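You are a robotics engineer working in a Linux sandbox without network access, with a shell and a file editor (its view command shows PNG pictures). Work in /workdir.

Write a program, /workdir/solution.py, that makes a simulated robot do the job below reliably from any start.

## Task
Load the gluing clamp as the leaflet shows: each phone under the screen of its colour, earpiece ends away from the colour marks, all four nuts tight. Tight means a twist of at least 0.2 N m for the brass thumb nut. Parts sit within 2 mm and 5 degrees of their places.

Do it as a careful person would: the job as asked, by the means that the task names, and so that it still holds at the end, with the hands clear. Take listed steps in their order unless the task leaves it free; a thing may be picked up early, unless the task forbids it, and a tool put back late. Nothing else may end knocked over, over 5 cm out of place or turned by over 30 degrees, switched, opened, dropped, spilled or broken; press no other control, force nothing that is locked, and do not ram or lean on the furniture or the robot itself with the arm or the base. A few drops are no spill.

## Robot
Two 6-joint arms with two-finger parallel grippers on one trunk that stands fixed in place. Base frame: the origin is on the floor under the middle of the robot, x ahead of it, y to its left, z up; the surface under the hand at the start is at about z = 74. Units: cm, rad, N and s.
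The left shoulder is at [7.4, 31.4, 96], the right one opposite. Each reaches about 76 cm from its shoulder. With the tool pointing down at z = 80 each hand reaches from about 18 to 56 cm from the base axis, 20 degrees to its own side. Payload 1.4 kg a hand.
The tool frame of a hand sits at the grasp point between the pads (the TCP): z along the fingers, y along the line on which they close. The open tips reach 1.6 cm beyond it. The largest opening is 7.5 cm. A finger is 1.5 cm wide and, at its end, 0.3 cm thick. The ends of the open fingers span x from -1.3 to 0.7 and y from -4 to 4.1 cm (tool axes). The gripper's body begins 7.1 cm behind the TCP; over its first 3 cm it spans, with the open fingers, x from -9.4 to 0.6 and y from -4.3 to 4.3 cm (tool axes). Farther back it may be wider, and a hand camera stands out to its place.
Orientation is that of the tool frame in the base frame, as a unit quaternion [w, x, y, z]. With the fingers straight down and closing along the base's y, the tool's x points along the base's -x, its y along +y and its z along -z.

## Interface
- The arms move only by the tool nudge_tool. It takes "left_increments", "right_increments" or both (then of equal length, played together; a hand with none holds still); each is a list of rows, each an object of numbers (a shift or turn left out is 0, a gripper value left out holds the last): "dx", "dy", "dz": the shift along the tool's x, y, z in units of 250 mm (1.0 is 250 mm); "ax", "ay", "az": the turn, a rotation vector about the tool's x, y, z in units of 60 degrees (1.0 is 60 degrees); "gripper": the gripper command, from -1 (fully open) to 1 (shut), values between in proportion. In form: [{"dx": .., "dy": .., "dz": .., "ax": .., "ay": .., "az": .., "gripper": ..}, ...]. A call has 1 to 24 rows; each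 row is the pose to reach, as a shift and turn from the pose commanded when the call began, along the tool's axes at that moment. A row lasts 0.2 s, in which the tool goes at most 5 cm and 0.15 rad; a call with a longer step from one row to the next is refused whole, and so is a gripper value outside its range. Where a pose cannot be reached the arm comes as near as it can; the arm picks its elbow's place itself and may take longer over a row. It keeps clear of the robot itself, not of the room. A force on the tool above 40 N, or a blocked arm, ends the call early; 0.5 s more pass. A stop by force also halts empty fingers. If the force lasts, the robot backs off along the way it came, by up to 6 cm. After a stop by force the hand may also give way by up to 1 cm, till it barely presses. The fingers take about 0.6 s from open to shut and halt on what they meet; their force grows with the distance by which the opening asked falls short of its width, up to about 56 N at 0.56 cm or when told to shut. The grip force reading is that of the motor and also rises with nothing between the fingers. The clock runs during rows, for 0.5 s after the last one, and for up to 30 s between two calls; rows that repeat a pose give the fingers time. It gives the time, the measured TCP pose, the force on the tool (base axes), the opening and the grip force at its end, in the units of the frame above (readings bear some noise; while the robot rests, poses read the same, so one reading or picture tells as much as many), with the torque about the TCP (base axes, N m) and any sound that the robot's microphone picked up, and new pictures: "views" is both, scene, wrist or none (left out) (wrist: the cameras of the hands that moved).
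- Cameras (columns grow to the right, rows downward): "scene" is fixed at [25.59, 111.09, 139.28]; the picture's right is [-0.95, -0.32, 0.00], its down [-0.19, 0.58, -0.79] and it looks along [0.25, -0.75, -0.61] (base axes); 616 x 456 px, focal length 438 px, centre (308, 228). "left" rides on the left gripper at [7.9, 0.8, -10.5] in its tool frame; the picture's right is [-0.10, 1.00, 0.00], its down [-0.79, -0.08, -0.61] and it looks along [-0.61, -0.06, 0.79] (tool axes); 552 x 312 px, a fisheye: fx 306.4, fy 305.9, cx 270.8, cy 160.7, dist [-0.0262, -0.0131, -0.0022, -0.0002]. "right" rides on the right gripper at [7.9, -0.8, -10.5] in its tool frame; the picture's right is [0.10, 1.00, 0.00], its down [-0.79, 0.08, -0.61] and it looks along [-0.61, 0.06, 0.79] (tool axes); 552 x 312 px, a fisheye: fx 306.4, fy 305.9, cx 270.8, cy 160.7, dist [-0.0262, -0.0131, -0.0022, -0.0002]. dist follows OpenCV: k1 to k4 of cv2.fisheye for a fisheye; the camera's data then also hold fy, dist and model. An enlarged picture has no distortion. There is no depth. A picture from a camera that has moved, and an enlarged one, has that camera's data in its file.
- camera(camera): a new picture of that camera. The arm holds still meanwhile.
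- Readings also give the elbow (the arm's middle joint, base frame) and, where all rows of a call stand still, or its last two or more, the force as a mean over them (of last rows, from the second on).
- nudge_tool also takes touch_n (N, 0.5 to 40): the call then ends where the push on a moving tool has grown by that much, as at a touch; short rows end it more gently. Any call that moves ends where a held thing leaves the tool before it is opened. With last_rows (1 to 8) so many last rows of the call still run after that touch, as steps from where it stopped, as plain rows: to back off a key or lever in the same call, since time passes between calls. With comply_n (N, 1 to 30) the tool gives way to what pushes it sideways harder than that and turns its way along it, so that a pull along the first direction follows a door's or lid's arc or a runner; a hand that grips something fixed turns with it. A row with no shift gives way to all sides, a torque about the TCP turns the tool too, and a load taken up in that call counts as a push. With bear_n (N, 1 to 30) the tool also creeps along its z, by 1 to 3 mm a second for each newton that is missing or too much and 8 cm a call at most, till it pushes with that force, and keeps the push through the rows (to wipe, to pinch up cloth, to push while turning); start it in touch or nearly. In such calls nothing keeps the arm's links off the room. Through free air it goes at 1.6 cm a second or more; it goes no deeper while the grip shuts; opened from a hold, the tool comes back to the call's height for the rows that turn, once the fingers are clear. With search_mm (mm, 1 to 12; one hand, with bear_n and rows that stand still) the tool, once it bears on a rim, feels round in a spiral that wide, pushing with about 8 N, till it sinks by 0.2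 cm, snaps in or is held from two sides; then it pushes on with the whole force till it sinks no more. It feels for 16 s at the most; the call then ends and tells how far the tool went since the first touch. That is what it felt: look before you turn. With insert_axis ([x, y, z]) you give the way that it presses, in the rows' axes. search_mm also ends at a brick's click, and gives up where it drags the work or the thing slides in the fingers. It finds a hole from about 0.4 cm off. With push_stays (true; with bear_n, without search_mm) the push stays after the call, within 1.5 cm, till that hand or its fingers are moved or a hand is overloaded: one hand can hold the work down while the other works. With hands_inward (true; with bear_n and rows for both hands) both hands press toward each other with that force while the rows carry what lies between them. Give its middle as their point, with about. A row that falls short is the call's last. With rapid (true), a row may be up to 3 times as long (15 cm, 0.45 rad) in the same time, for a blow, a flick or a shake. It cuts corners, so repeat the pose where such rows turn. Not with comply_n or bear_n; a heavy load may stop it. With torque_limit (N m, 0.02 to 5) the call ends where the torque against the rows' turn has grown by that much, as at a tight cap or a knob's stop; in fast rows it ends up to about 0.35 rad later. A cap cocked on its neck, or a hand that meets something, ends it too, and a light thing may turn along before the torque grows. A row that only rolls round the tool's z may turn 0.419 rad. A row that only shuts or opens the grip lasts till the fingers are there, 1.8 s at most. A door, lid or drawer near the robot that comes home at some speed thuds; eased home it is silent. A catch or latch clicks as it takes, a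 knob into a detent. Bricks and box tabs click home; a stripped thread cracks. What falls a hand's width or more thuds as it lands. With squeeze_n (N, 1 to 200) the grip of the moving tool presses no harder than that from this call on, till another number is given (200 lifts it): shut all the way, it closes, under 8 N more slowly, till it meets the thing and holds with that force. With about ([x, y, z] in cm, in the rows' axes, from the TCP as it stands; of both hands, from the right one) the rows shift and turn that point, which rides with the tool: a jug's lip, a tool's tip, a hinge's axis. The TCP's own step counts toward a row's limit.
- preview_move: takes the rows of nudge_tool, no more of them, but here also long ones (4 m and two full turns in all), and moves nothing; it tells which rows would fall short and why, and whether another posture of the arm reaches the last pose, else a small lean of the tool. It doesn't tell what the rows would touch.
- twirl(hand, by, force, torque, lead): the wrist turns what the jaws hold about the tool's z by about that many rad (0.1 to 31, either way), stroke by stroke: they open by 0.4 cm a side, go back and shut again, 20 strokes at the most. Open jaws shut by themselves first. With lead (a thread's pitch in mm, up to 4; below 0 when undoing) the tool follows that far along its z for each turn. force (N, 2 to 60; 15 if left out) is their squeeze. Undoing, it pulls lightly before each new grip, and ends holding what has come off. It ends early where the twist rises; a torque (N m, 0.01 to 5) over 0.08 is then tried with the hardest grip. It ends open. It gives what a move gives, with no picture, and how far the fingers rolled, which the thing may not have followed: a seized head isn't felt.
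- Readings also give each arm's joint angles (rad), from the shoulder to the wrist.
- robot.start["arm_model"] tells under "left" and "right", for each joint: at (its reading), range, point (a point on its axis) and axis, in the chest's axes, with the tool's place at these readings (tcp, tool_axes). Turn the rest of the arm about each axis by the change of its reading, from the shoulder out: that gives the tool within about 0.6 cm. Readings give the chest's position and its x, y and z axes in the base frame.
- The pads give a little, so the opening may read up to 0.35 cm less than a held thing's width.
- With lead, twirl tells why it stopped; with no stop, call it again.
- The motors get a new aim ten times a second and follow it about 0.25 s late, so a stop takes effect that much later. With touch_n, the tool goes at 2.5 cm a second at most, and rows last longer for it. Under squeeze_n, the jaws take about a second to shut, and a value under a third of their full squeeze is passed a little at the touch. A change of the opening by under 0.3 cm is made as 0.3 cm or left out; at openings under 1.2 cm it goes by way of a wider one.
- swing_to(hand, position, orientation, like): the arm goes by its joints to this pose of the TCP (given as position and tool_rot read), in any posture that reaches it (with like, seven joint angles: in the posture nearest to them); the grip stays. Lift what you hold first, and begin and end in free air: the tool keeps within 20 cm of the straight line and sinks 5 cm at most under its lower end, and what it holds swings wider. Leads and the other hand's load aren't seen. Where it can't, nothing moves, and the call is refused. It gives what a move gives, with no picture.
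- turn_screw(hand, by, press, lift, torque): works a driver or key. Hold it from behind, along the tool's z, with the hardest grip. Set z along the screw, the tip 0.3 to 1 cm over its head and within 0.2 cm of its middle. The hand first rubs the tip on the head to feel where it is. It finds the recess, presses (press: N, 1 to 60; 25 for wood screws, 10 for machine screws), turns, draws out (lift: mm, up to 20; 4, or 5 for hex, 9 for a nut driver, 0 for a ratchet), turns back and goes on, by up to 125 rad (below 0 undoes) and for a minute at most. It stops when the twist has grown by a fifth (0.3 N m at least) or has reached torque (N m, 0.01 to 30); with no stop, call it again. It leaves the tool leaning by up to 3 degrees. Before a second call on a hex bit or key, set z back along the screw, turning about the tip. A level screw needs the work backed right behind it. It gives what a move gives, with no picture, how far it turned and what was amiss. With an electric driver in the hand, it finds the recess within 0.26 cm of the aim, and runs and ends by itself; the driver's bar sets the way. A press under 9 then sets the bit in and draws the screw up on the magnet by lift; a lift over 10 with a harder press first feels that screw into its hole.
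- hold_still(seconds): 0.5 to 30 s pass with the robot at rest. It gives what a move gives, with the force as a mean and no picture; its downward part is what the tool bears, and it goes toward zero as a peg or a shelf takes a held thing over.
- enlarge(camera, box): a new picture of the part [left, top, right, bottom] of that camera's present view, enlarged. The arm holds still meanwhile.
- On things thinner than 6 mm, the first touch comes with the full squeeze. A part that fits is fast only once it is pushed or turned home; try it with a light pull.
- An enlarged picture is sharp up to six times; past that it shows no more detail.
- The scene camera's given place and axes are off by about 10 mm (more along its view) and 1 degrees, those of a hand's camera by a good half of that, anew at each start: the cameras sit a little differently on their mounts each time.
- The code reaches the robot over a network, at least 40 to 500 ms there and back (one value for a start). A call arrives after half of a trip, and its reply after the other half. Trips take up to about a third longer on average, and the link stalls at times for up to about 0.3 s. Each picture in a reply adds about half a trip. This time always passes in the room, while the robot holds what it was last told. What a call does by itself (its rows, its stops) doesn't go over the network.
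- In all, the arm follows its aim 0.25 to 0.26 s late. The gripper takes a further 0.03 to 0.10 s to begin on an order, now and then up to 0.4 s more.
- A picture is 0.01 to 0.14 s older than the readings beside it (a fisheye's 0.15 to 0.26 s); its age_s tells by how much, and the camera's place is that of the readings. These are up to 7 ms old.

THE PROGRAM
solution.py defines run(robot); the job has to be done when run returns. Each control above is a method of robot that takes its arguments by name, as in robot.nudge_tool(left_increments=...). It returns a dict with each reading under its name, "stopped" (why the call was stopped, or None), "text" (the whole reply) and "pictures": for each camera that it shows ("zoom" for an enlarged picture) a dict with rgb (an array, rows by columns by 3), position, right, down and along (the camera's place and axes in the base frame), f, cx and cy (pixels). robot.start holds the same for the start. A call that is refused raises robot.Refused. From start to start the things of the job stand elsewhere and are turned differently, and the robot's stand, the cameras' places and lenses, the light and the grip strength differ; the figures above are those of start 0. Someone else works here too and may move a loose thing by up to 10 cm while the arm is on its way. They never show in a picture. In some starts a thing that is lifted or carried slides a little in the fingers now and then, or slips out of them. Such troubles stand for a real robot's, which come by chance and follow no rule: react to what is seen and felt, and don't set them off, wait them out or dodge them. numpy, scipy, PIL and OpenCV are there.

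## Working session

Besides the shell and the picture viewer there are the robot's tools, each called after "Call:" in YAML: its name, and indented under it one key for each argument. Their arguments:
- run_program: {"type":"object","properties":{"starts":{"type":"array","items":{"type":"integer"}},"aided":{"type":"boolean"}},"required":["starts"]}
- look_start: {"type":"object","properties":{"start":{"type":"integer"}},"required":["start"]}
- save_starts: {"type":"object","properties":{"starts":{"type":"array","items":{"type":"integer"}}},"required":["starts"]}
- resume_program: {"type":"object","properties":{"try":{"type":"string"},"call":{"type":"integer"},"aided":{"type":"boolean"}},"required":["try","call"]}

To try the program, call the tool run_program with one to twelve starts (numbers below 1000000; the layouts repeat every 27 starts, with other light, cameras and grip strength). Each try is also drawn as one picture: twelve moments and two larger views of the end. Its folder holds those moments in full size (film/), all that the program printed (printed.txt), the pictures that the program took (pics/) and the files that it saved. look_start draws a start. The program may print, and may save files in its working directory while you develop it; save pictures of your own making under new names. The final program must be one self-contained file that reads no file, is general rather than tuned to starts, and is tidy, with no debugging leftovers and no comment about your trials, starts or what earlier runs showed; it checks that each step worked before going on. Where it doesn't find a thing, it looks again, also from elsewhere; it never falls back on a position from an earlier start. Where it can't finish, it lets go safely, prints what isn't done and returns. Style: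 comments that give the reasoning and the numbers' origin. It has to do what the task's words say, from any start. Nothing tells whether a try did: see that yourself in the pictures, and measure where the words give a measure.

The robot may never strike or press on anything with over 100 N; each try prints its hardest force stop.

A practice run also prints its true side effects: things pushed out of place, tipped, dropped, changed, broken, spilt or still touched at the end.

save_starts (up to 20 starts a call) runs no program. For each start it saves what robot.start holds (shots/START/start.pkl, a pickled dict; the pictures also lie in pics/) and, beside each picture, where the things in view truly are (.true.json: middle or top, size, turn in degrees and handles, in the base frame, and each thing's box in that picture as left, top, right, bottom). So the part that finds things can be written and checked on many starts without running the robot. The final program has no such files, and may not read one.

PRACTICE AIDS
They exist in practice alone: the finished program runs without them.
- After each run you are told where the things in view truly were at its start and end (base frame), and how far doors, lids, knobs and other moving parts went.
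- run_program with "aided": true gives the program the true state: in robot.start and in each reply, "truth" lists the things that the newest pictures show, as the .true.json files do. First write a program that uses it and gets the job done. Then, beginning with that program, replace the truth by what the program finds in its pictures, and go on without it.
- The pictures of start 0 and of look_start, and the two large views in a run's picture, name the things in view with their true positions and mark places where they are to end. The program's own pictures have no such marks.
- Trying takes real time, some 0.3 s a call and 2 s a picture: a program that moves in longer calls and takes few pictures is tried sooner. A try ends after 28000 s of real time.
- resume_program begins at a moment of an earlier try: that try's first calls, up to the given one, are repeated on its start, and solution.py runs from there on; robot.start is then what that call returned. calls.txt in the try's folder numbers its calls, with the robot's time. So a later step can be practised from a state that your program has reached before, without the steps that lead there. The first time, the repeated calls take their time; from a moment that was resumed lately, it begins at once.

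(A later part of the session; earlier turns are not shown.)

```bash
cd /workdir && grep -E "PLAN|RELAY|TROUBLE|CHECK|INSPECT|END" runs/015_start4/notes.txt | cut -c1-170; grep -E "PLAN|RELAY|TROUBLE|CHECK|INSPECT|END" runs/015_start1/notes.txt | cut -c1-170
```

```text
[44 109] PLAN gold phone [41.23 41.89 74.57] to [0.00 0.00 0.62] cost 0.10 hold [-1.40  0.00  1.18] 8.00 roll 0.00
[78 187] CHECK gold phone [ 0.06 -0.02  0.01  0.17 -0.11  0.01]
[79 190] RELAY left white phone [35.51 49.30 74.48] to [41.81 46.75 74.57] 90.54 cost 0.45 hold [ 0.65 -0.00  1.18] 0.00
[101 226] PLAN white phone [42.14 46.81 74.93] to [0.00 8.40 0.62] cost 0.11 hold [-1.40  0.00  1.18] 8.00 roll 0.05
[130 276] CHECK white phone [ 0.02  0.02  0.01  0.02 -0.07 -0.05]
[131 279] RELAY left blue phone [35.61 65.36 74.83] to [41.80 46.81 74.60] 90.49 cost 0.67 hold [ 0.65 -0.00  1.18] 0.00
[156 324] PLAN blue phone [42.16 47.01 74.89] to [ 0.00 -8.40  0.62] cost 0.32 hold [-1.15  0.00  1.15] 16.00 roll 0.02
[186 375] CHECK blue phone [ 0.02 -0.01  0.02  0.12 -0.15 -0.03]
[189 380] INSPECT white phone True [ 0.08  0.10 -0.11  0.21  0.29  0.03]
[189 380] INSPECT gold phone True [ 0.05 -0.02  0.00 -0.01  0.42 -0.12]
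[189 380] INSPECT blue phone True [ 0.01 -0.04  0.01  0.21  0.28 -0.23]
[189 380] PLAN white screen [42.18 -0.24 75.16] to [0.00 8.40 0.92] cost 0.08 hold [-1.40  0.00  1.50] 8.00 roll 0.35
[245 454] CHECK white screen [ 0.07 -0.04 -0.04  0.18 -0.25  0.08]
[246 456] PLAN blue screen [42.14 -9.32 75.28] to [ 0.00 -8.40  0.92] cost 0.44 hold [-1.15  0.00  1.47] 16.00 roll 0.03
[360 603] TROUBLE the blue screen does not land in its place
[372 624] PLAN blue screen [41.84 -9.46 75.53] to [ 0.00 -8.40  0.92] cost 0.51 hold [-1.15  0.00  1.47] 16.00 roll 0.06
[443 713] CHECK blue screen [ 0.08 -0.01  0.01 -0.10 -0.04 -0.00]
[444 716] PLAN gold screen [ 42.26 -18.31  75.07] to [0.00 0.00 0.92] cost 3.92 hold [-3.82  0.00  1.19] 39.00 roll 0.11
[528 829] TROUBLE the gold screen does not land in its place
[542 854] PLAN gold screen [ 41.84 -18.35  75.67] to [0.00 0.00 0.92] cost 3.09 hold [-2.82  0.00  1.19] 39.00 roll 0.34
[657 1001] TROUBLE the gold screen does not land in its place
[669 1022] PLAN gold screen [ 41.72 -18.18  75.67] to [0.00 0.00 0.92] cost 2.48 hold [-2.82  0.00  1.19] 39.00 roll 0.20
[680 1037] TROUBLE the gold screen does not lie between the fingers as planned
[682 1042] RELAY left gold screen [ 41.75 -18.15  75.53] to [41.67 46.72 74.33] 120.74 cost 3.04 hold [ 3.32 -0.00  1.19] 39.00
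[684 1046] PLAN gold screen [ 41.56 -18.33  75.58] to [0.00 0.00 0.92] cost 2.29 hold [-2.32  0.00  1.19] 39.00 roll 0.20
[785 1172] TROUBLE the gold screen does not land in its place
[798 1195] PLAN gold screen [ 41.29 -18.26  75.64] to [0.00 0.00 0.92] cost 2.46 hold [-2.32  0.00  1.19] 39.00 roll 0.25
[925 1356] TROUBLE the gold screen does not land in its place
[937 1378] PLAN gold screen [ 41.24 -18.06  75.67] to [0.00 0.00 0.92] cost 2.68 hold [-1.32  0.00  1.19] 39.00 roll 0.27
[1018 1480] TROUBLE the gold screen does not land in its place
[1032 1504] PLAN gold screen [ 41.07 -17.99  75.66] to [0.00 0.00 0.92] cost 1.99 hold [-2.32  0.00  1.19] 39.00 roll 0.20
[1116 1610] TROUBLE the gold screen does not land in its place
[1128 1632] PLAN gold screen [ 40.60 -18.08  75.68] to [0.00 0.00 0.92] cost 2.38 hold [-2.82  0.00  1.19] 39.00 roll 0.21
[1157 1672] PLAN gold screen [56.05 20.96 76.41] to [0.00 0.00 0.92] cost 0.60 hold [-0.15  0.00  1.47] 16.00 roll 0.17
[1160 1676] CHECK gold screen [ 0.12  0.00 -0.05  0.26 -0.21 -0.05]
[1162 1680] INSPECT white screen True [ 0.15  0.07 -0.19  0.72 -0.79  0.17]
[1162 1680] INSPECT gold screen True [ 0.10 -0.01 -0.04  0.01  0.01 -0.17]
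[1162 1680] INSPECT blue screen True [ 0.18 -0.12 -0.19 -0.25 -0.47 -0.01]
[1162 1680] PLAN pad [57.57 42.00 74.70] to [0.00 8.40 1.72] cost 0.32 hold [-1.15  0.00  0.97] 16.00 roll 0.31
[1196 1727] CHECK pad [-0.03  0.13  0.01  0.17 -0.16  0.20]
[1197 1730] PLAN pad [57.07 51.38 74.84] to [0.00 0.00 1.72] cost 0.65 hold [-1.37  0.00  0.92] 23.00 roll 0.03
[1225 1770] CHECK pad [ 0.10  0.05  0.01 -0.01 -0.06  0.51]
[1226 1773] PLAN pad [57.02 60.37 74.88] to [ 0.00 -8.40  1.72] cost 1.77 hold [-0.18  0.00  0.78] 34.00 roll 0.11
[1256 1819] CHECK pad [ 0.06  0.02  0.01 -0.11  0.01  0.13]
[1259 1826] INSPECT pad True [ 0.01  0.20 -0.13 -0.03 -0.55 -0.09]
[1259 1826] INSPECT pad True [ 0.03  0.02  0.15 -0.07  1.02  0.49]
[1259 1826] INSPECT pad True [ 0.14 -0.11 -0.17  0.38 -0.26  0.10]
[1259 1826] PLAN platen [58.56 -0.35 74.57] to [0.00 8.40 2.52] cost 2.45 hold [-0.68  0.00  0.78] 34.00 roll 0.32
[1293 1875] CHECK platen [ 0.06  0.01 -0.03  0.20  0.13  0.09]
[1294 1878] RELAY right platen [ 64.60 -10.20  74.70] to [56.36  0.17 74.80] 0.77 cost 2.44 hold [-1.68  0.00  0.78] 34.00
[1320 1924] PLAN platen [56.03  0.37 74.63] to [0.00 0.00 2.52] cost 1.02 hold [-1.54  0.00  0.85] 29.00 roll 0.32
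[1354 1978] CHECK platen [ 0.06  0.03 -0.03  0.15 -0.02  0.20]
[1355 1981] RELAY right platen [ 52.03 -19.67  74.70] to [56.36  0.04 74.83] -179.26 cost 2.19 hold [ 1.54 -0.00  0.85] 29.00
[1382 2029] PLAN platen [56.23 -0.17 74.61] to [ 0.00 -8.40  2.52] cost 1.26 hold [ 1.04 -0.00  0.85] 29.00 roll 0.17
[1422 2092] CHECK platen [ 0.09 -0.02 -0.02 -0.11 -0.18  0.24]
[1425 2098] INSPECT platen False [ 0.06  0.01 -0.03  0.20  0.13  0.09]
[1425 2098] INSPECT platen True [-0.02  0.02 -0.08  0.02  0.05 -0.02]
[1425 2098] INSPECT platen False [ 0.09 -0.02 -0.02 -0.11 -0.18  0.24]
[1425 2098] PLAN platen [56.18 29.51 77.85] to [0.00 8.40 2.52] cost 0.08 hold [-1.40  0.00  1.00] 8.00 roll 0.30
[1428 2101] CHECK platen [-0.22  0.01  0.04 -0.09 -1.32 -0.12]
[1472 2158] CHECK platen [ 0.01  0.08 -0.03  0.29 -0.10  0.01]
[1473 2161] PLAN platen [56.42 12.68 77.89] to [ 0.00 -8.40  2.52] cost 0.32 hold [-1.15  0.00  0.97] 16.00 roll 0.05
[1476 2165] CHECK platen [-0.26  0.02  0.12  0.04 -0.51 -0.02]
[1484 2176] TROUBLE the platen does not lie between the fingers as planned
[1486 2180] PLAN platen [56.01 12.50 77.88] to [ 0.00 -8.40  2.52] cost 0.49 hold [-0.65  0.00  0.97] 16.00 roll 0.06
[1489 2182] CHECK platen [-0.03  0.01  0.06 -0.18  0.43 -0.02]
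[1489 2182] PLAN bar [39.43 20.82 74.91] to [-3.60  0.00  3.52] cost 0.00 hold [-1.43  0.00  0.82] 23.00 roll 0.17
[1612 2342] TROUBLE the bar does not land in its place
[1624 2363] PLAN bar [39.88 21.30 75.12] to [-3.60  0.00  3.52] cost 0.22 hold [-1.43  0.00  0.82] 23.00 roll 0.68
[1775 2554] TROUBLE the bar does not land in its place
[1791 2580] PLAN bar [39.97 21.95 75.15] to [-3.60  0.00  3.52] cost 0.44 hold [-1.43  0.00  0.82] 23.00 roll 0.76
[1917 2737] TROUBLE the bar does not land in its place
[1929 2757] PLAN bar [39.97 23.38 75.14] to [-3.60  0.00  3.52] cost 0.82 hold [-1.26  0.00  0.75] 29.00 roll 0.76
[2067 2937] TROUBLE the bar does not land in its place
[2079 2958] PLAN bar [40.17 23.30 75.11] to [-3.60  0.00  3.52] cost 1.36 hold [-0.43  0.00  0.82] 23.00 roll 0.66
[2188 3096] TROUBLE the bar does not land in its place
[2201 3118] PLAN bar [40.24 24.11 75.16] to [-3.60  0.00  3.52] cost 1.25 hold [1.65 0.00 0.87] 16.00 roll 0.69
[2328 3291] TROUBLE the bar does not land in its place
[2341 3319] PLAN bar [39.61 23.89 75.17] to [-3.60  0.00  3.52] cost 0.50 hold [-1.43  0.00  0.82] 23.00 roll 0.72
[2462 3476] TROUBLE the bar does not land in its place
[2474 3496] PLAN bar [40.12 24.69 75.12] to [-3.60  0.00  3.52] cost 1.29 hold [2.65 0.00 0.87] 16.00 roll 0.70
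[2591 3654] TROUBLE the bar does not land in its place
[2605 3683] PLAN bar [39.73 24.33 75.16] to [-3.60  0.00  3.52] cost 0.47 hold [-0.26  0.00  0.75] 29.00 roll 0.75
[2619 3708] TROUBLE the fingers did not get down beside the bar
[2621 3713] END real 4980 cpu 198
[80 210] PLAN gold phone [34.31 35.14 74.83] to [0.00 0.00 0.62] cost 0.00 hold [-1.15  0.00  1.18] 0.00 roll 0.00
[116 262] CHECK gold phone [ 0.04 -0.00  0.00  0.02 -0.17  0.01]
[117 264] PLAN white phone [34.81 44.08 74.60] to [0.00 8.40 0.62] cost 0.11 hold [-1.40  0.00  1.18] 8.00 roll 0.18
[144 303] CHECK white phone [ 0.03 -0.01  0.02  0.05 -0.05 -0.20]
[145 306] PLAN blue phone [34.66 56.52 74.85] to [ 0.00 -8.40  0.62] cost 0.32 hold [-1.15  0.00  1.15] 16.00 roll 0.18
[172 352] CHECK blue phone [ 0.03  0.02  0.03  0.09 -0.14 -0.03]
[175 357] INSPECT white phone True [ 0.07  0.06 -0.09  0.05  0.15 -0.13]
[175 357] INSPECT gold phone True [ 0.03 -0.01  0.01  0.10  0.28 -0.08]
[175 357] INSPECT blue phone True [ 0.00 -0.01  0.03  0.06  0.14 -0.18]
[175 357] PLAN white screen [32.40 -7.16 75.33] to [0.00 8.40 0.92] cost 0.04 hold [-1.65  0.00  1.50] 0.00 roll 0.29
[200 392] CHECK white screen [ 0.06  0.01 -0.05  0.22 -0.30 -0.18]
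[201 395] PLAN blue screen [ 31.89 -16.10  75.55] to [ 0.00 -8.40  0.92] cost 0.35 hold [-1.15  0.00  1.47] 16.00 roll 0.11
[232 438] CHECK blue screen [ 0.02  0.03  0.01  0.07 -0.14 -0.04]
[233 441] TROUBLE no hold is found for the gold screen
[235 445] TROUBLE no hold is found for the gold screen
[235 445] TROUBLE no hold is found for the gold screen
[235 445] TROUBLE no hold is found for the gold screen
[235 445] TROUBLE no hold is found for the gold screen
[235 445] TROUBLE no hold is found for the gold screen
[235 445] TROUBLE no hold is found for the gold screen
[235 445] TROUBLE no hold is found for the gold screen
[235 445] TROUBLE no hold is found for the gold screen
[235 445] END real 512 cpu 95
```

```bash
cd /workdir && awk -F'[][ ]' '$2>=167 && $2<=182' runs/015_start0/notes.txt | grep -v 'spot?' | cut -c1-200;  awk -F'[][ ]' '$2>=270 && $2<=320' runs/015_start0/notes.txt | grep -v 'spot?' | cut -c1-200; python3 tools/ov.py 015_start0 4 0.7 272:320
```

```text
[167 309] go left [-0.55  0.63  1.72  0.77  1.52 -0.98] miss [ 0.05 -0.34  0.31 -0.15 -0.05  0.00] [-0.02 -0.06  0.09]
[167 309] CKPT 167 phone
[167 309] PLAN white phone [36.38 51.54 75.19] to [0.00 8.40 0.62] cost 1.89 hold [-2.15  0.00  1.18] 0.00 roll 0.26
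[170 321] go left [-0.69  0.37  2.11  0.61  1.55  2.02] miss [-0.04  0.21  0.21 -0.04  0.08  0.11] [-0.17 -0.07 -0.19]
[171 321]   spot white phone 0.95 0.97 0.92 418 [-0.19 -0.34 -0.09  0.01  0.02 -0.00]
[172 324] go left [-0.68  0.60  1.91  0.59  1.57  2.03] miss [-0.08  0.02 -0.26  0.30  0.01  0.06] [0.01 0.08 0.07]
[173 324]   spot white phone 0.93 1.00 0.99 635 [-0.04 -0.10  0.07  0.00 -0.00  0.00]
[174 326] pulse [ 0.00  0.00  0.00 -1.73 -0.73 -0.00] [-0.05  0.32 -0.80 -0.38 -0.48  0.12]
[175 327] pulse [ 0.00  0.00  0.00 -1.35 -0.00 -0.00] [ 0.04  0.01 -0.01 -0.64 -0.07 -0.00]
[176 328] pulse [ 0.00  0.00  0.00 -0.71 -0.00 -0.00] [ 0.08  0.05 -0.01 -0.84  0.01 -0.00]
[177 330] lower 1.33 3.72 [-0.34 -0.21 -0.77 -0.01  0.02 -0.00] [-2.5, -1.1, 8.2]
[178 330]   spot white phone 0.92 1.00 0.95 614 [-0.04  0.06 -0.07 -0.00 -0.00  0.00]
[179 333] lower 0.64 2.65 [ 0.20  0.08  0.02 -0.00  0.00  0.00] [-0.2, 0.3, 6.5]
[180 333]   spot white phone 0.93 1.00 0.95 616 [-0.01  0.05  0.01  0.00 -0.00  0.00]
[180 333] before grip 180.00 [ 0.39  0.47  0.66  0.01 -0.02  0.00]
[180 333] TROUBLE the fingers did not get down beside the white phone
[182 337] go left [-0.69  0.37  1.88  0.82  1.56  2.02] miss [-0.02 -0.34  0.27  0.02 -0.11 -0.16] [-0.09 -0.09  0.09]
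[182 337] CKPT 182 phone
[182 337] PLAN white phone [36.09 51.20 75.11] to [0.00 8.40 0.62] cost 2.14 hold [-1.65  0.00  1.18] 0.00 roll 0.26
[270 451] go left [-0.19  0.95  1.06  1.08  1.57 -0.11] miss [-0.02  0.31 -0.24  0.20  0.02  0.10] [-0.04  0.00 -0.12]
[270 451] CKPT 270 screen
[270 451] PLAN blue screen [35.94  0.48 75.47] to [ 0.00 -8.40  0.92] cost 0.08 hold [-1.40  0.00  1.50] 8.00 roll 0.09
[272 458] go left [0.77 0.69 1.56 0.76 1.63 0.86] miss [ 0.02 -0.23  0.68 -0.48 -0.31  0.04] [-0.18  0.03 -0.10]
[273 458]   spot blue screen 0.96 0.98 1.00 241 [-0.21 -0.25  0.17 -0.01 -0.01 -0.01]
[274 460] go left [0.76 0.77 1.56 0.67 1.62 0.84] miss [-0.04  0.02 -0.41  0.51 -0.03 -0.24] [0.04 0.01 0.14]
[275 460]   spot blue screen 0.91 0.99 0.99 294 [ 0.16  0.21 -0.02 -0.00 -0.00  0.01]
[276 462] pulse [ 0.00  0.00  0.00 -0.90  0.88  0.00] [ 0.15 -0.01 -0.21 -0.74  0.82  0.09]
[277 464] lower 0.96 2.99 [-0.41  0.33 -1.00  0.02  0.02 -0.00] [0.2, 0.9, 1.3]
[278 464]   spot blue screen 0.93 0.99 0.99 311 [-0.14 -0.11  0.03  0.00  0.00 -0.00]
[278 464] before grip 172.00 [ 0.01 -0.01  0.09  0.02  0.00 -0.01]
[280 467] gripped 5.73 12.90 [-0.01 -0.04  0.15  0.02  0.00 -0.01]
[281 468] go left [0.76 0.74 1.52 0.74 1.64 0.83] miss [-0.05  0.14  0.04  0.05  0.02 -0.01] [-0.03  0.09 -0.11]
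[282 468]   held 0.94 0.99 292 [-0.03  0.03  0.08 -0.00 -0.00  0.00] [0.01 0.00 0.01]
[282 468] carry at 78.92
[284 476] go left [0.17 0.84 1.32 0.80 1.58 0.24] miss [-0.04 -0.13  0.08  0.22 -0.05  0.26] [-0.10  0.01  0.07]
[285 476]   held 0.91 0.98 283 [-0.01  0.00  0.01 -0.00  0.00 -0.00] [0.01 0.00 0.01]
[285 476]   bed 0.87 187 [-0.03 -0.24 -0.10 -0.00  0.00 -0.00] [0.01 0.01 0.02]
[285 476] miss [-0.08  0.26  2.48 -0.06  0.17  0.30]
[286 478] go left [0.17 0.87 1.34 0.75 1.58 0.24] miss [-0.10 -0.22  0.18 -0.03 -0.09  0.04] [-0.02  0.05  0.09]
[287 478]   held 0.89 0.97 276 [ 0.00 -0.00  0.00 -0.00 -0.00  0.00] [0.01 0.00 0.01]
[287 478]   bed 0.83 207 [-0.00 -0.07 -0.04 -0.00 -0.00 -0.00] [0.01 0.00 0.02]
[287 478] miss [-0.01  0.13  0.73 -0.12 -0.03  0.17]
[288 479] pulse [ 0.00  0.00  0.00 -0.78 -0.41 -0.00] [-0.08 -0.07 -0.07 -0.80 -0.34  0.07]
[289 479]   held 0.90 0.96 280 [ 0.01 -0.00 -0.01 -0.00 -0.00  0.00] [0.01 0.00 0.01]
[289 479]   bed 0.87 188 [-0.02  0.12  0.09  0.00  0.00  0.00] [0.01 0.01 0.02]
[289 479] miss [ 0.39 -0.14  0.71 -0.89 -0.94  0.10]
[290 481] pulse [ 0.00  0.00  0.00  0.22  0.17 -0.00] [-0.09 -0.02  0.11  0.91  0.34  0.09]
[291 482] pulse [ 0.00  0.00 -0.00 -0.68 -0.18 -0.00] [-0.03  0.01 -0.09 -0.78 -0.50 -0.12]
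[292 483] pulse [ 0.00  0.00 -0.00  0.10  0.33 -0.00] [0.06 0.01 0.01 0.46 0.40 0.11]
[293 485] pulse [ 0.00  0.00 -0.00 -0.37 -0.00 -0.00] [ 0.02 -0.01  0.00 -0.74  0.11  0.00]
[294 486] pulse [ 0.00  0.00 -0.00  0.37 -0.18 -0.00] [-0.01 -0.00 -0.02  0.55 -0.28  0.00]
[295 486]   held 0.86 0.97 268 [-0.00  0.00  0.00  0.00  0.00 -0.00] [0.01 0.00 0.01]
[295 486]   bed 0.86 183 [ 0.08  0.06  0.00 -0.00 -0.00  0.00] [0.01 0.01 0.02]
[295 486] miss [ 0.14 -0.11  0.70 -0.81 -0.37  0.08]
[296 488] pulse [ 0.00  0.00  0.00 -0.32  0.22 -0.00] [ 0.06 -0.07  0.14 -0.61  0.23  0.11]
[297 489] pulse [-0.00  0.00 -0.00  0.29 -0.00 -0.00] [-0.03 -0.02  0.03  0.61  0.01 -0.00]
[298 490] pulse [-0.00  0.00 -0.00 -0.33 -0.00 -0.00] [ 0.02  0.03 -0.12 -0.60  0.05  0.00]
[299 491] pulse [-0.00  0.00 -0.00  0.27 -0.00 -0.00] [-0.02 -0.02  0.11  0.18  0.01 -0.00]
[300 491]   held 0.86 0.96 266 [-0.00  0.00  0.00  0.00  0.00 -0.00] [0.01 0.00 0.01]
[300 491]   bed 0.86 189 [-0.05 -0.03 -0.01 -0.00  0.00 -0.00] [0.01 0.01 0.02]
[300 491] miss [ 0.31 -0.07  0.70 -0.67 -0.74  0.10]
[301 495] TROUBLE the left arm stopped: stopped in row 6 (left hand): the held thing left the tool; the commanded pose is now the measured one
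[304 500] go left [0.18 0.78 1.20 0.97 1.55 0.24] miss [-0.01  0.30 -0.12  0.12 -0.11 -0.00] [-0.05 -0.02 -0.17]
[305 501] go left [0.15 0.81 1.04 1.24 1.54 0.06] miss [ 0.07 -0.24  0.02  0.14  0.15 -0.07] [-0.04  0.00  0.17]
[306 501] stock 
[307 507] go left [0.15 0.74 1.10 1.25 1.54 0.93] miss [ 0.04  0.05  0.46 -0.24  0.19 -0.03] [-0.10  0.04 -0.24]
[308 507] stock 
[309 515] go left [ 0.16  0.79  1.01  1.29  1.54 -0.81] miss [-0.22  0.40 -0.27  0.35  0.23  0.08] [-0.05  0.24 -0.15]
[310 515] stock 
[311 523] go left [0.13 0.97 0.97 1.15 1.54 0.39] miss [-0.17 -0.10  0.11  0.00 -0.23  0.05] [-0.02  0.06  0.04]
[312 523] stock 
[312 523] CKPT 312 screen
[312 523] PLAN gold screen [55.91 -0.80 79.26] to [0.00 0.00 0.92] cost 1.03 hold [-1.54  0.00  1.35] 29.00 roll 0.19
[313 530] go left [0.60 0.98 0.92 0.72 1.78 0.52] miss [-0.11 -0.25 -0.10 -0.23 -0.12 -0.04] [ 0.19 -0.05  0.32]
[315 536] go left [-0.70  0.15  1.79  1.16  1.54  0.08] miss [ 0.06  0.46 -0.09  0.08  0.06 -0.06] [ 0.00 -0.00 -0.15]
[316 540] go right [-0.50  1.03  0.63  1.47  1.60  0.01] miss [-0.24 -1.34  2.20 -1.12  0.54 -0.02] [-0.32  0.21  0.14]
[317 540] stock 
[317 540] TROUBLE the gold screen was not where it had been seen
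[317 540] CKPT 317 screen
[318 550] go right [0.73 0.15 1.79 1.20 1.60 0.00] miss [-0.05  0.10  0.11  0.07 -0.97  0.42] [-0.25 -0.17 -0.07]
[319 552] go left [-1.08  0.41  1.43  1.24  1.54  0.03] miss [ 0.01  0.05  0.40 -0.40  0.38  0.29] [-0.07  0.03 -0.20]
[320 552] stock 
```

View /workdir/tmp/a.png

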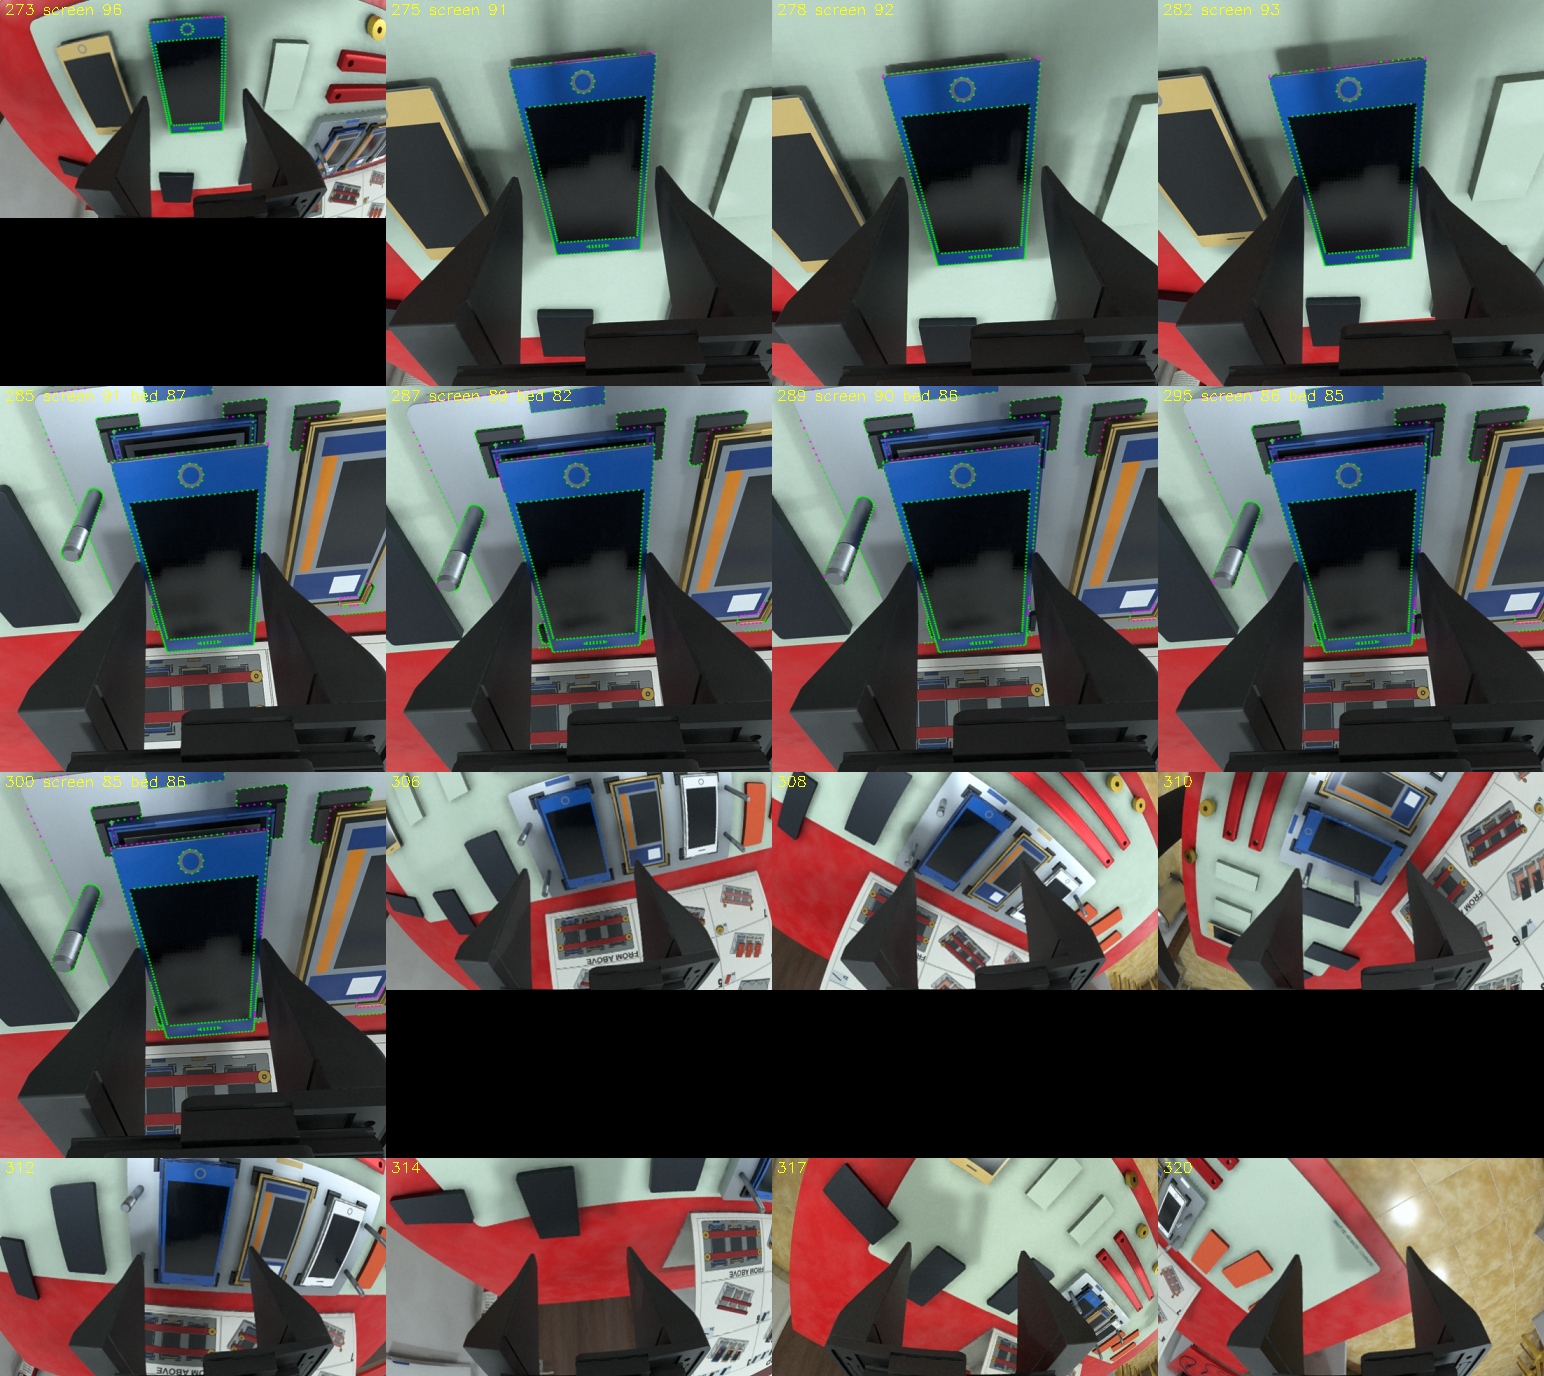

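```bash
cd /workdir && awk -F'[][ ]' '$2>=1489 && $2<=1560' runs/015_start4/notes.txt | grep -v 'spot?' | cut -c1-200; python3 tools/ov.py 015_start4 4 0.7 1495:1550
```

```text
[1489 2182]   spot platen 0.80 0.90 1.00 144 [ 0.12  0.03  0.01 -0.00  0.01  0.00]
[1489 2182]   bed 0.94 172 [ 0.08 -0.03  0.21 -0.00 -0.00  0.00] [0.01 0.01 0.02]
[1489 2182] CHECK platen [-0.03  0.01  0.06 -0.18  0.43 -0.02]
[1489 2182] CKPT 1489 platen
[1489 2182] CKPT 1489 bar
[1489 2182] PLAN bar [39.43 20.82 74.91] to [-3.60  0.00  3.52] cost 0.00 hold [-1.43  0.00  0.82] 23.00 roll 0.17
[1491 2190] go left [ 0.23  0.44  2.03  0.53  1.19 -1.26] miss [ 0.01  1.23 -0.25  0.16  0.10 -0.18] [-0.22  0.07 -0.62]
[1492 2190]   spot bar 0.99 0.99 0.57 154 [ 0.17 -0.84  0.16 -0.01  0.02 -0.01]
[1493 2192] go left [ 0.29  0.53  2.01  0.47  1.18 -1.21] miss [-0.27  0.46 -0.50  0.04  0.26 -0.09] [ 0.26  0.19 -0.11]
[1494 2192]   spot bar 0.92 1.00 0.56 243 [-0.04  0.20  0.04 -0.01 -0.01 -0.00]
[1495 2194] pulse [ 0.00  0.00  0.00 -0.81 -0.00 -0.00] [-0.13 -0.36  0.50 -0.83  0.09 -0.10]
[1496 2196] lower 1.48 4.61 [-0.81  0.32 -1.45  0.01  0.04  0.00] [-1.4, 0.3, 4.7]
[1497 2196]   spot bar 0.93 0.99 0.57 266 [-0.00  0.22 -0.04  0.00  0.01  0.00]
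[1497 2196] before grip 157.00 [-0.13  0.01  0.01  0.03  0.03  0.01]
[1499 2199] gripped 2.12 55.00 [-0.12  0.08  0.14  0.02  0.03  0.01]
[1500 2201] go left [ 0.28  0.51  1.98  0.54  1.19 -1.22] miss [-0.03 -0.04 -0.47  0.68  0.01 -0.06] [0.06 0.01 0.17]
[1501 2201]   held 0.97 0.99 180 [ 0.01  0.01  0.12  0.00 -0.00 -0.00] [0.00 0.21 0.03]
[1501 2201] carry at 83.93
[1502 2205] go left [ 0.20  0.87  1.07  1.11  1.19 -1.30] miss [-0.14  0.63 -0.04  0.39  0.01 -0.39] [-0.21  0.16 -0.49]
[1503 2205]   held 0.93 0.74 172 [ 0.01 -0.03  0.02  0.00 -0.00 -0.00] [0.00 0.22 0.03]
[1503 2205]   bed 0.91 147 [ 0.33  0.21 -0.27 -0.01  0.01  0.00] [0.02 0.03 0.04]
[1503 2205] miss [-0.46 -0.14  2.07  0.67  0.60 -0.39]
[1504 2208] go left [ 0.19  0.91  1.08  1.07  1.18 -1.30] miss [-0.05  0.94 -0.42  0.29  0.17 -0.04] [-0.10  0.11 -0.58]
[1505 2208]   held 0.94 0.98 173 [-0.00 -0.03  0.00  0.00 -0.00  0.00] [0.00 0.21 0.03]
[1505 2208]   bed 0.77 168 [-0.02  0.00 -0.01 -0.00  0.00 -0.00] [0.02 0.02 0.03]
[1505 2208] miss [-0.01 -0.00 -0.04  0.50  0.59  0.21]
[1506 2210] lower 0.66 2.80 [-0.20  0.05 -0.20  0.00  0.00 -0.00] [-4.6, 0.6, 4.6]
[1508 2211]   held 0.95 0.99 173 [-0.00 -0.04  0.00 -0.00  0.00  0.00] [0.00 0.23 0.03]
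[1508 2211]   bed 0.74 165 [ 0.00 -0.07  0.05  0.00 -0.00 -0.00] [0.02 0.03 0.03]
[1508 2211] miss [-0.05 -0.02 -0.16  0.51  0.73  0.24]
[1509 2214] go left [ 0.19  0.91  1.07  1.08  1.18 -1.31] miss [ 0.05  0.55  0.14 -0.13  0.18 -0.31] [-0.11  0.04 -0.51]
[1510 2214]   held 0.94 0.99 172 [-0.00 -0.01 -0.01 -0.00  0.00  0.00] [0.00 0.22 0.03]
[1510 2214]   bed 0.76 166 [ 0.02  0.04 -0.07  0.00  0.00  0.00] [0.02 0.03 0.03]
[1510 2214] miss [-0.01 -0.09  0.09  0.19  0.43 -0.27]
[1511 2216] pulse [ 0.00  0.00  0.00 -0.13  0.31  0.28] [-0.01 -0.54  0.81 -1.10  0.76  0.07]
[1512 2218] pulse [ 0.00  0.00 -0.00  0.97 -0.45  0.00] [-0.01 -0.02  0.49  0.38 -0.45 -0.00]
[1513 2219] pulse [ 0.00  0.00 -0.00  0.59  0.00  0.00] [ 0.00  0.01  0.02  0.70  0.00 -0.05]
[1514 2220] pulse [ 0.00  0.00 -0.00 -0.11  0.00  0.27] [-0.00 -0.04  0.10 -1.32  0.06  0.57]
[1515 2222] pulse [ 0.00  0.00 -0.00  1.21 -0.00 -0.31] [ 0.02  0.01  0.03  0.43 -0.06 -0.57]
[1516 2222]   held 0.96 0.98 173 [-0.00 -0.04  0.00  0.00 -0.00  0.00] [0.00 0.23 0.03]
[1516 2222]   bed 0.73 163 [ 0.01 -0.02  0.08 -0.00 -0.00  0.00] [0.02 0.03 0.03]
[1516 2222] miss [-0.07 -0.02 -0.17  0.54  0.37 -0.16]
[1517 2224] pulse [ 0.00 -0.00  0.00 -0.00  0.13  0.00] [-0.02 -0.53  0.90 -0.34  0.08 -0.05]
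[1518 2225] pulse [ 0.00  0.00 -0.00  0.27  0.00  0.00] [-0.05 -0.02  0.01 -0.10 -0.02 -0.11]
[1519 2226] pulse [ 0.00  0.00 -0.00  0.37  0.00  0.34] [-0.01 -0.01 -0.00  0.00  0.00  0.00]
[1520 2228] pulse [ 0.00  0.00 -0.00  0.36  0.00  0.34] [ 0.01  0.01  0.01  0.01 -0.00  0.00]
[1521 2229] pulse [ 0.00  0.00 -0.00  0.36  0.00  0.33] [-0.01 -0.00  0.00  0.00  0.00  0.11]
[1522 2229]   held 0.96 0.98 172 [-0.00 -0.03 -0.00  0.00 -0.00  0.00] [0.00 0.23 0.03]
[1522 2229]   bed 0.76 162 [ 0.01  0.03  0.00  0.00 -0.00 -0.00] [0.02 0.03 0.04]
[1522 2229] miss [-0.09 -0.04 -0.18  0.57  0.38 -0.08]
[1523 2231] pulse [ 0.00 -0.00  0.00 -0.00  0.21  0.00] [-0.04 -0.51  0.87 -0.34  0.08 -0.03]
[1524 2233] pulse [ 0.00  0.00 -0.00  0.27  0.13  0.00] [ 0.02 -0.02 -0.02  0.11  0.05 -0.00]
[1525 2234] pulse [ 0.00  0.00 -0.00  0.16  0.00  0.00] [ 0.04 -0.00  0.00  0.01  0.03 -0.00]
[1526 2236] pulse [-0.00  0.00 -0.00  0.15  0.00  0.00] [ 0.01 -0.00  0.00  0.00 -0.00  0.00]
[1527 2237] pulse [-0.00  0.00 -0.00  0.15  0.00  0.00] [ 0.00  0.01  0.01  0.06 -0.06  0.00]
[1528 2237]   held 0.92 0.98 167 [-0.00 -0.19 -0.01  0.00  0.00 -0.00] [0.01 0.23 0.03]
[1528 2237]   bed 0.74 158 [-0.03 -0.08  0.01  0.00 -0.00 -0.00] [0.02 0.03 0.03]
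[1528 2237] miss [-0.19 -0.19 -0.19  0.75  0.76 -0.09]
[1529 2239] pulse [ 0.00 -0.00  0.00 -0.23  0.72  0.00] [-0.04 -0.47  0.78 -1.14  0.33 -0.04]
[1530 2240] pulse [ 0.00  0.00 -0.00  0.91  0.39  0.00] [-0.08  0.00 -0.02  0.72  0.10 -0.00]
[1531 2242] pulse [ 0.00  0.00 -0.00  0.19  0.29  0.00] [-0.01 -0.01 -0.01  0.05  0.00 -0.00]
[1532 2243] pulse [ 0.00  0.00 -0.00  0.14  0.28  0.00] [-0.02 -0.00  0.01  0.02  0.01 -0.11]
[1533 2244] pulse [ 0.00  0.00 -0.00  0.12  0.28  0.24] [ 0.02  0.01 -0.01  0.10  0.05  0.17]
[1534 2244]   held 0.93 0.99 167 [-0.00  0.04 -0.01 -0.01 -0.00  0.00] [0.00 0.23 0.03]
[1534 2244]   bed 0.75 153 [ 0.02  0.04  0.00  0.00 -0.00 -0.00] [0.02 0.03 0.04]
[1534 2244] miss [-0.20  0.00 -0.18  0.73  0.80  0.26]
[1535 2246] pulse [ 0.00 -0.00  0.00 -0.25  0.00 -0.27] [ 0.04 -0.46  0.85 -1.09  0.20 -0.13]
[1536 2248] pulse [-0.00  0.00 -0.00  0.84 -0.00 -0.00] [ 0.00 -0.05  0.00  1.12 -0.18  0.01]
[1537 2249] pulse [-0.00  0.00 -0.00 -0.28  0.00 -0.00] [-0.04  0.01 -0.01 -1.51  0.19 -0.00]
[1538 2250] pulse [-0.00  0.00 -0.00  1.23 -0.00 -0.00] [ 0.02  0.01  0.02  1.10 -0.18  0.00]
[1539 2252] pulse [-0.00  0.00 -0.00  0.13  0.00 -0.00] [-0.02  0.01  0.01  0.01  0.01  0.00]
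[1540 2252]   held 0.94 0.98 167 [-0.00 -0.42 -0.03  0.01  0.00 -0.00] [0.01 0.24 0.03]
[1540 2252]   bed 0.74 143 [ 0.00 -0.04 -0.01 -0.00 -0.00  0.00] [0.02 0.03 0.04]
[1540 2252] miss [-0.24 -0.43 -0.21  1.14  0.98  0.12]
[1541 2254] lower 0.49 2.58 [-0.18  0.05 -0.08  0.00  0.00 -0.00] [-5.1, 0.8, 3.3]
[1543 2255]   held 0.94 0.99 168 [-0.00 -0.08 -0.01  0.00  0.00 -0.00] [0.01 0.24 0.03]
[1543 2255]   bed 0.72 142 [-0.01 -0.03  0.01  0.00 -0.00 -0.00] [0.02 0.03 0.04]
[1543 2255] miss [-0.24 -0.51 -0.22  1.20  1.08  0.10]
[1544 2258] go left [ 0.17  0.90  1.08  1.08  1.17 -1.33] miss [ 0.07  0.68  0.50  0.11  0.11 -0.07] [-0.46  0.05 -0.76]
[1545 2258]   held 0.96 0.98 171 [0.00 0.12 0.02 0.01 0.00 0.00] [0.01 0.24 0.03]
[1545 2258]   bed 0.71 123 [ 0.00  0.15 -0.05 -0.00  0.00  0.00] [0.02 0.04 0.04]
[1545 2258] miss [-0.36  0.01 -0.15  0.73  1.44 -0.17]
[1546 2261] pulse [ 0.00 -0.00  0.00 -0.74  0.20  0.00] [ 0.01 -0.53  0.84 -1.17  0.73 -0.00]
[1547 2262] pulse [-0.00  0.00 -0.00  0.44 -0.53  0.00] [-0.01 -0.00  0.00  0.92 -0.40  0.00]
[1548 2263] pulse [-0.00  0.00 -0.00 -0.48 -0.14  0.00] [ 0.00  0.00  0.04 -0.93 -0.00 -0.00]
[1549 2265] pulse [-0.00  0.00 -0.00  0.45 -0.14  0.00] [ 0.00 -0.03  0.09  0.22 -0.17 -0.00]
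[1550 2266] pulse [-0.00  0.00 -0.00  0.23  0.00  0.00] [-0.01  0.01  0.01  0.01  0.01  0.00]
[1551 2266]   held 0.94 0.99 169 [ 0.00  0.10  0.02  0.00 -0.00  0.00] [0.01 0.23 0.03]
[1551 2266]   bed 0.76 153 [ 0.00 -0.06  0.05 -0.00  0.00 -0.00] [0.02 0.03 0.04]
[1551 2266] miss [-0.17  0.12 -0.20  0.97  0.94 -0.11]
[1552 2268] pulse [ 0.00 -0.00  0.00 -0.33 -0.26  0.00] [-0.08 -0.53  0.97 -0.77  0.05 -0.06]
[1553 2270] pulse [ 0.00  0.00 -0.00  0.45 -0.31  0.00] [ 0.00 -0.02 -0.02  1.19 -0.29 -0.12]
[1554 2271] pulse [ 0.00  0.00 -0.00 -0.74 -0.00  0.32] [-0.02  0.02 -0.06 -0.59  0.07  0.41]
[1555 2272] pulse [ 0.00  0.00 -0.00 -0.15 -0.00 -0.00] [-0.00 -0.00 -0.01 -0.92  0.10 -0.00]
[1556 2274] pulse [ 0.00  0.00 -0.00  0.77 -0.18 -0.00] [ 0.05 -0.07  0.12  1.04 -0.17  0.00]
[1557 2274]   held 0.98 0.98 176 [-0.00 -0.40 -0.02  0.01  0.00 -0.00] [0.01 0.24 0.03]
[1557 2274]   bed 0.74 129 [ 0.02  0.01 -0.00  0.00 -0.00  0.00] [0.02 0.03 0.04]
[1557 2274] miss [-0.47 -0.31 -0.22  1.29  1.77  0.11]
[1558 2276] pulse [ 0.00 -0.00  0.00 -0.71  1.25 -0.00] [-0.07 -0.48  0.83 -1.45  0.38 -0.09]
[1559 2277] pulse [ 0.00  0.00 -0.00  0.75  0.87 -0.00] [ 0.01 -0.02 -0.02  0.05  0.11 -0.00]
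[1560 2278] pulse [ 0.00  0.00 -0.00  0.70  0.76 -0.00] [-0.01  0.01  0.01  0.01  0.00 -0.06]
```

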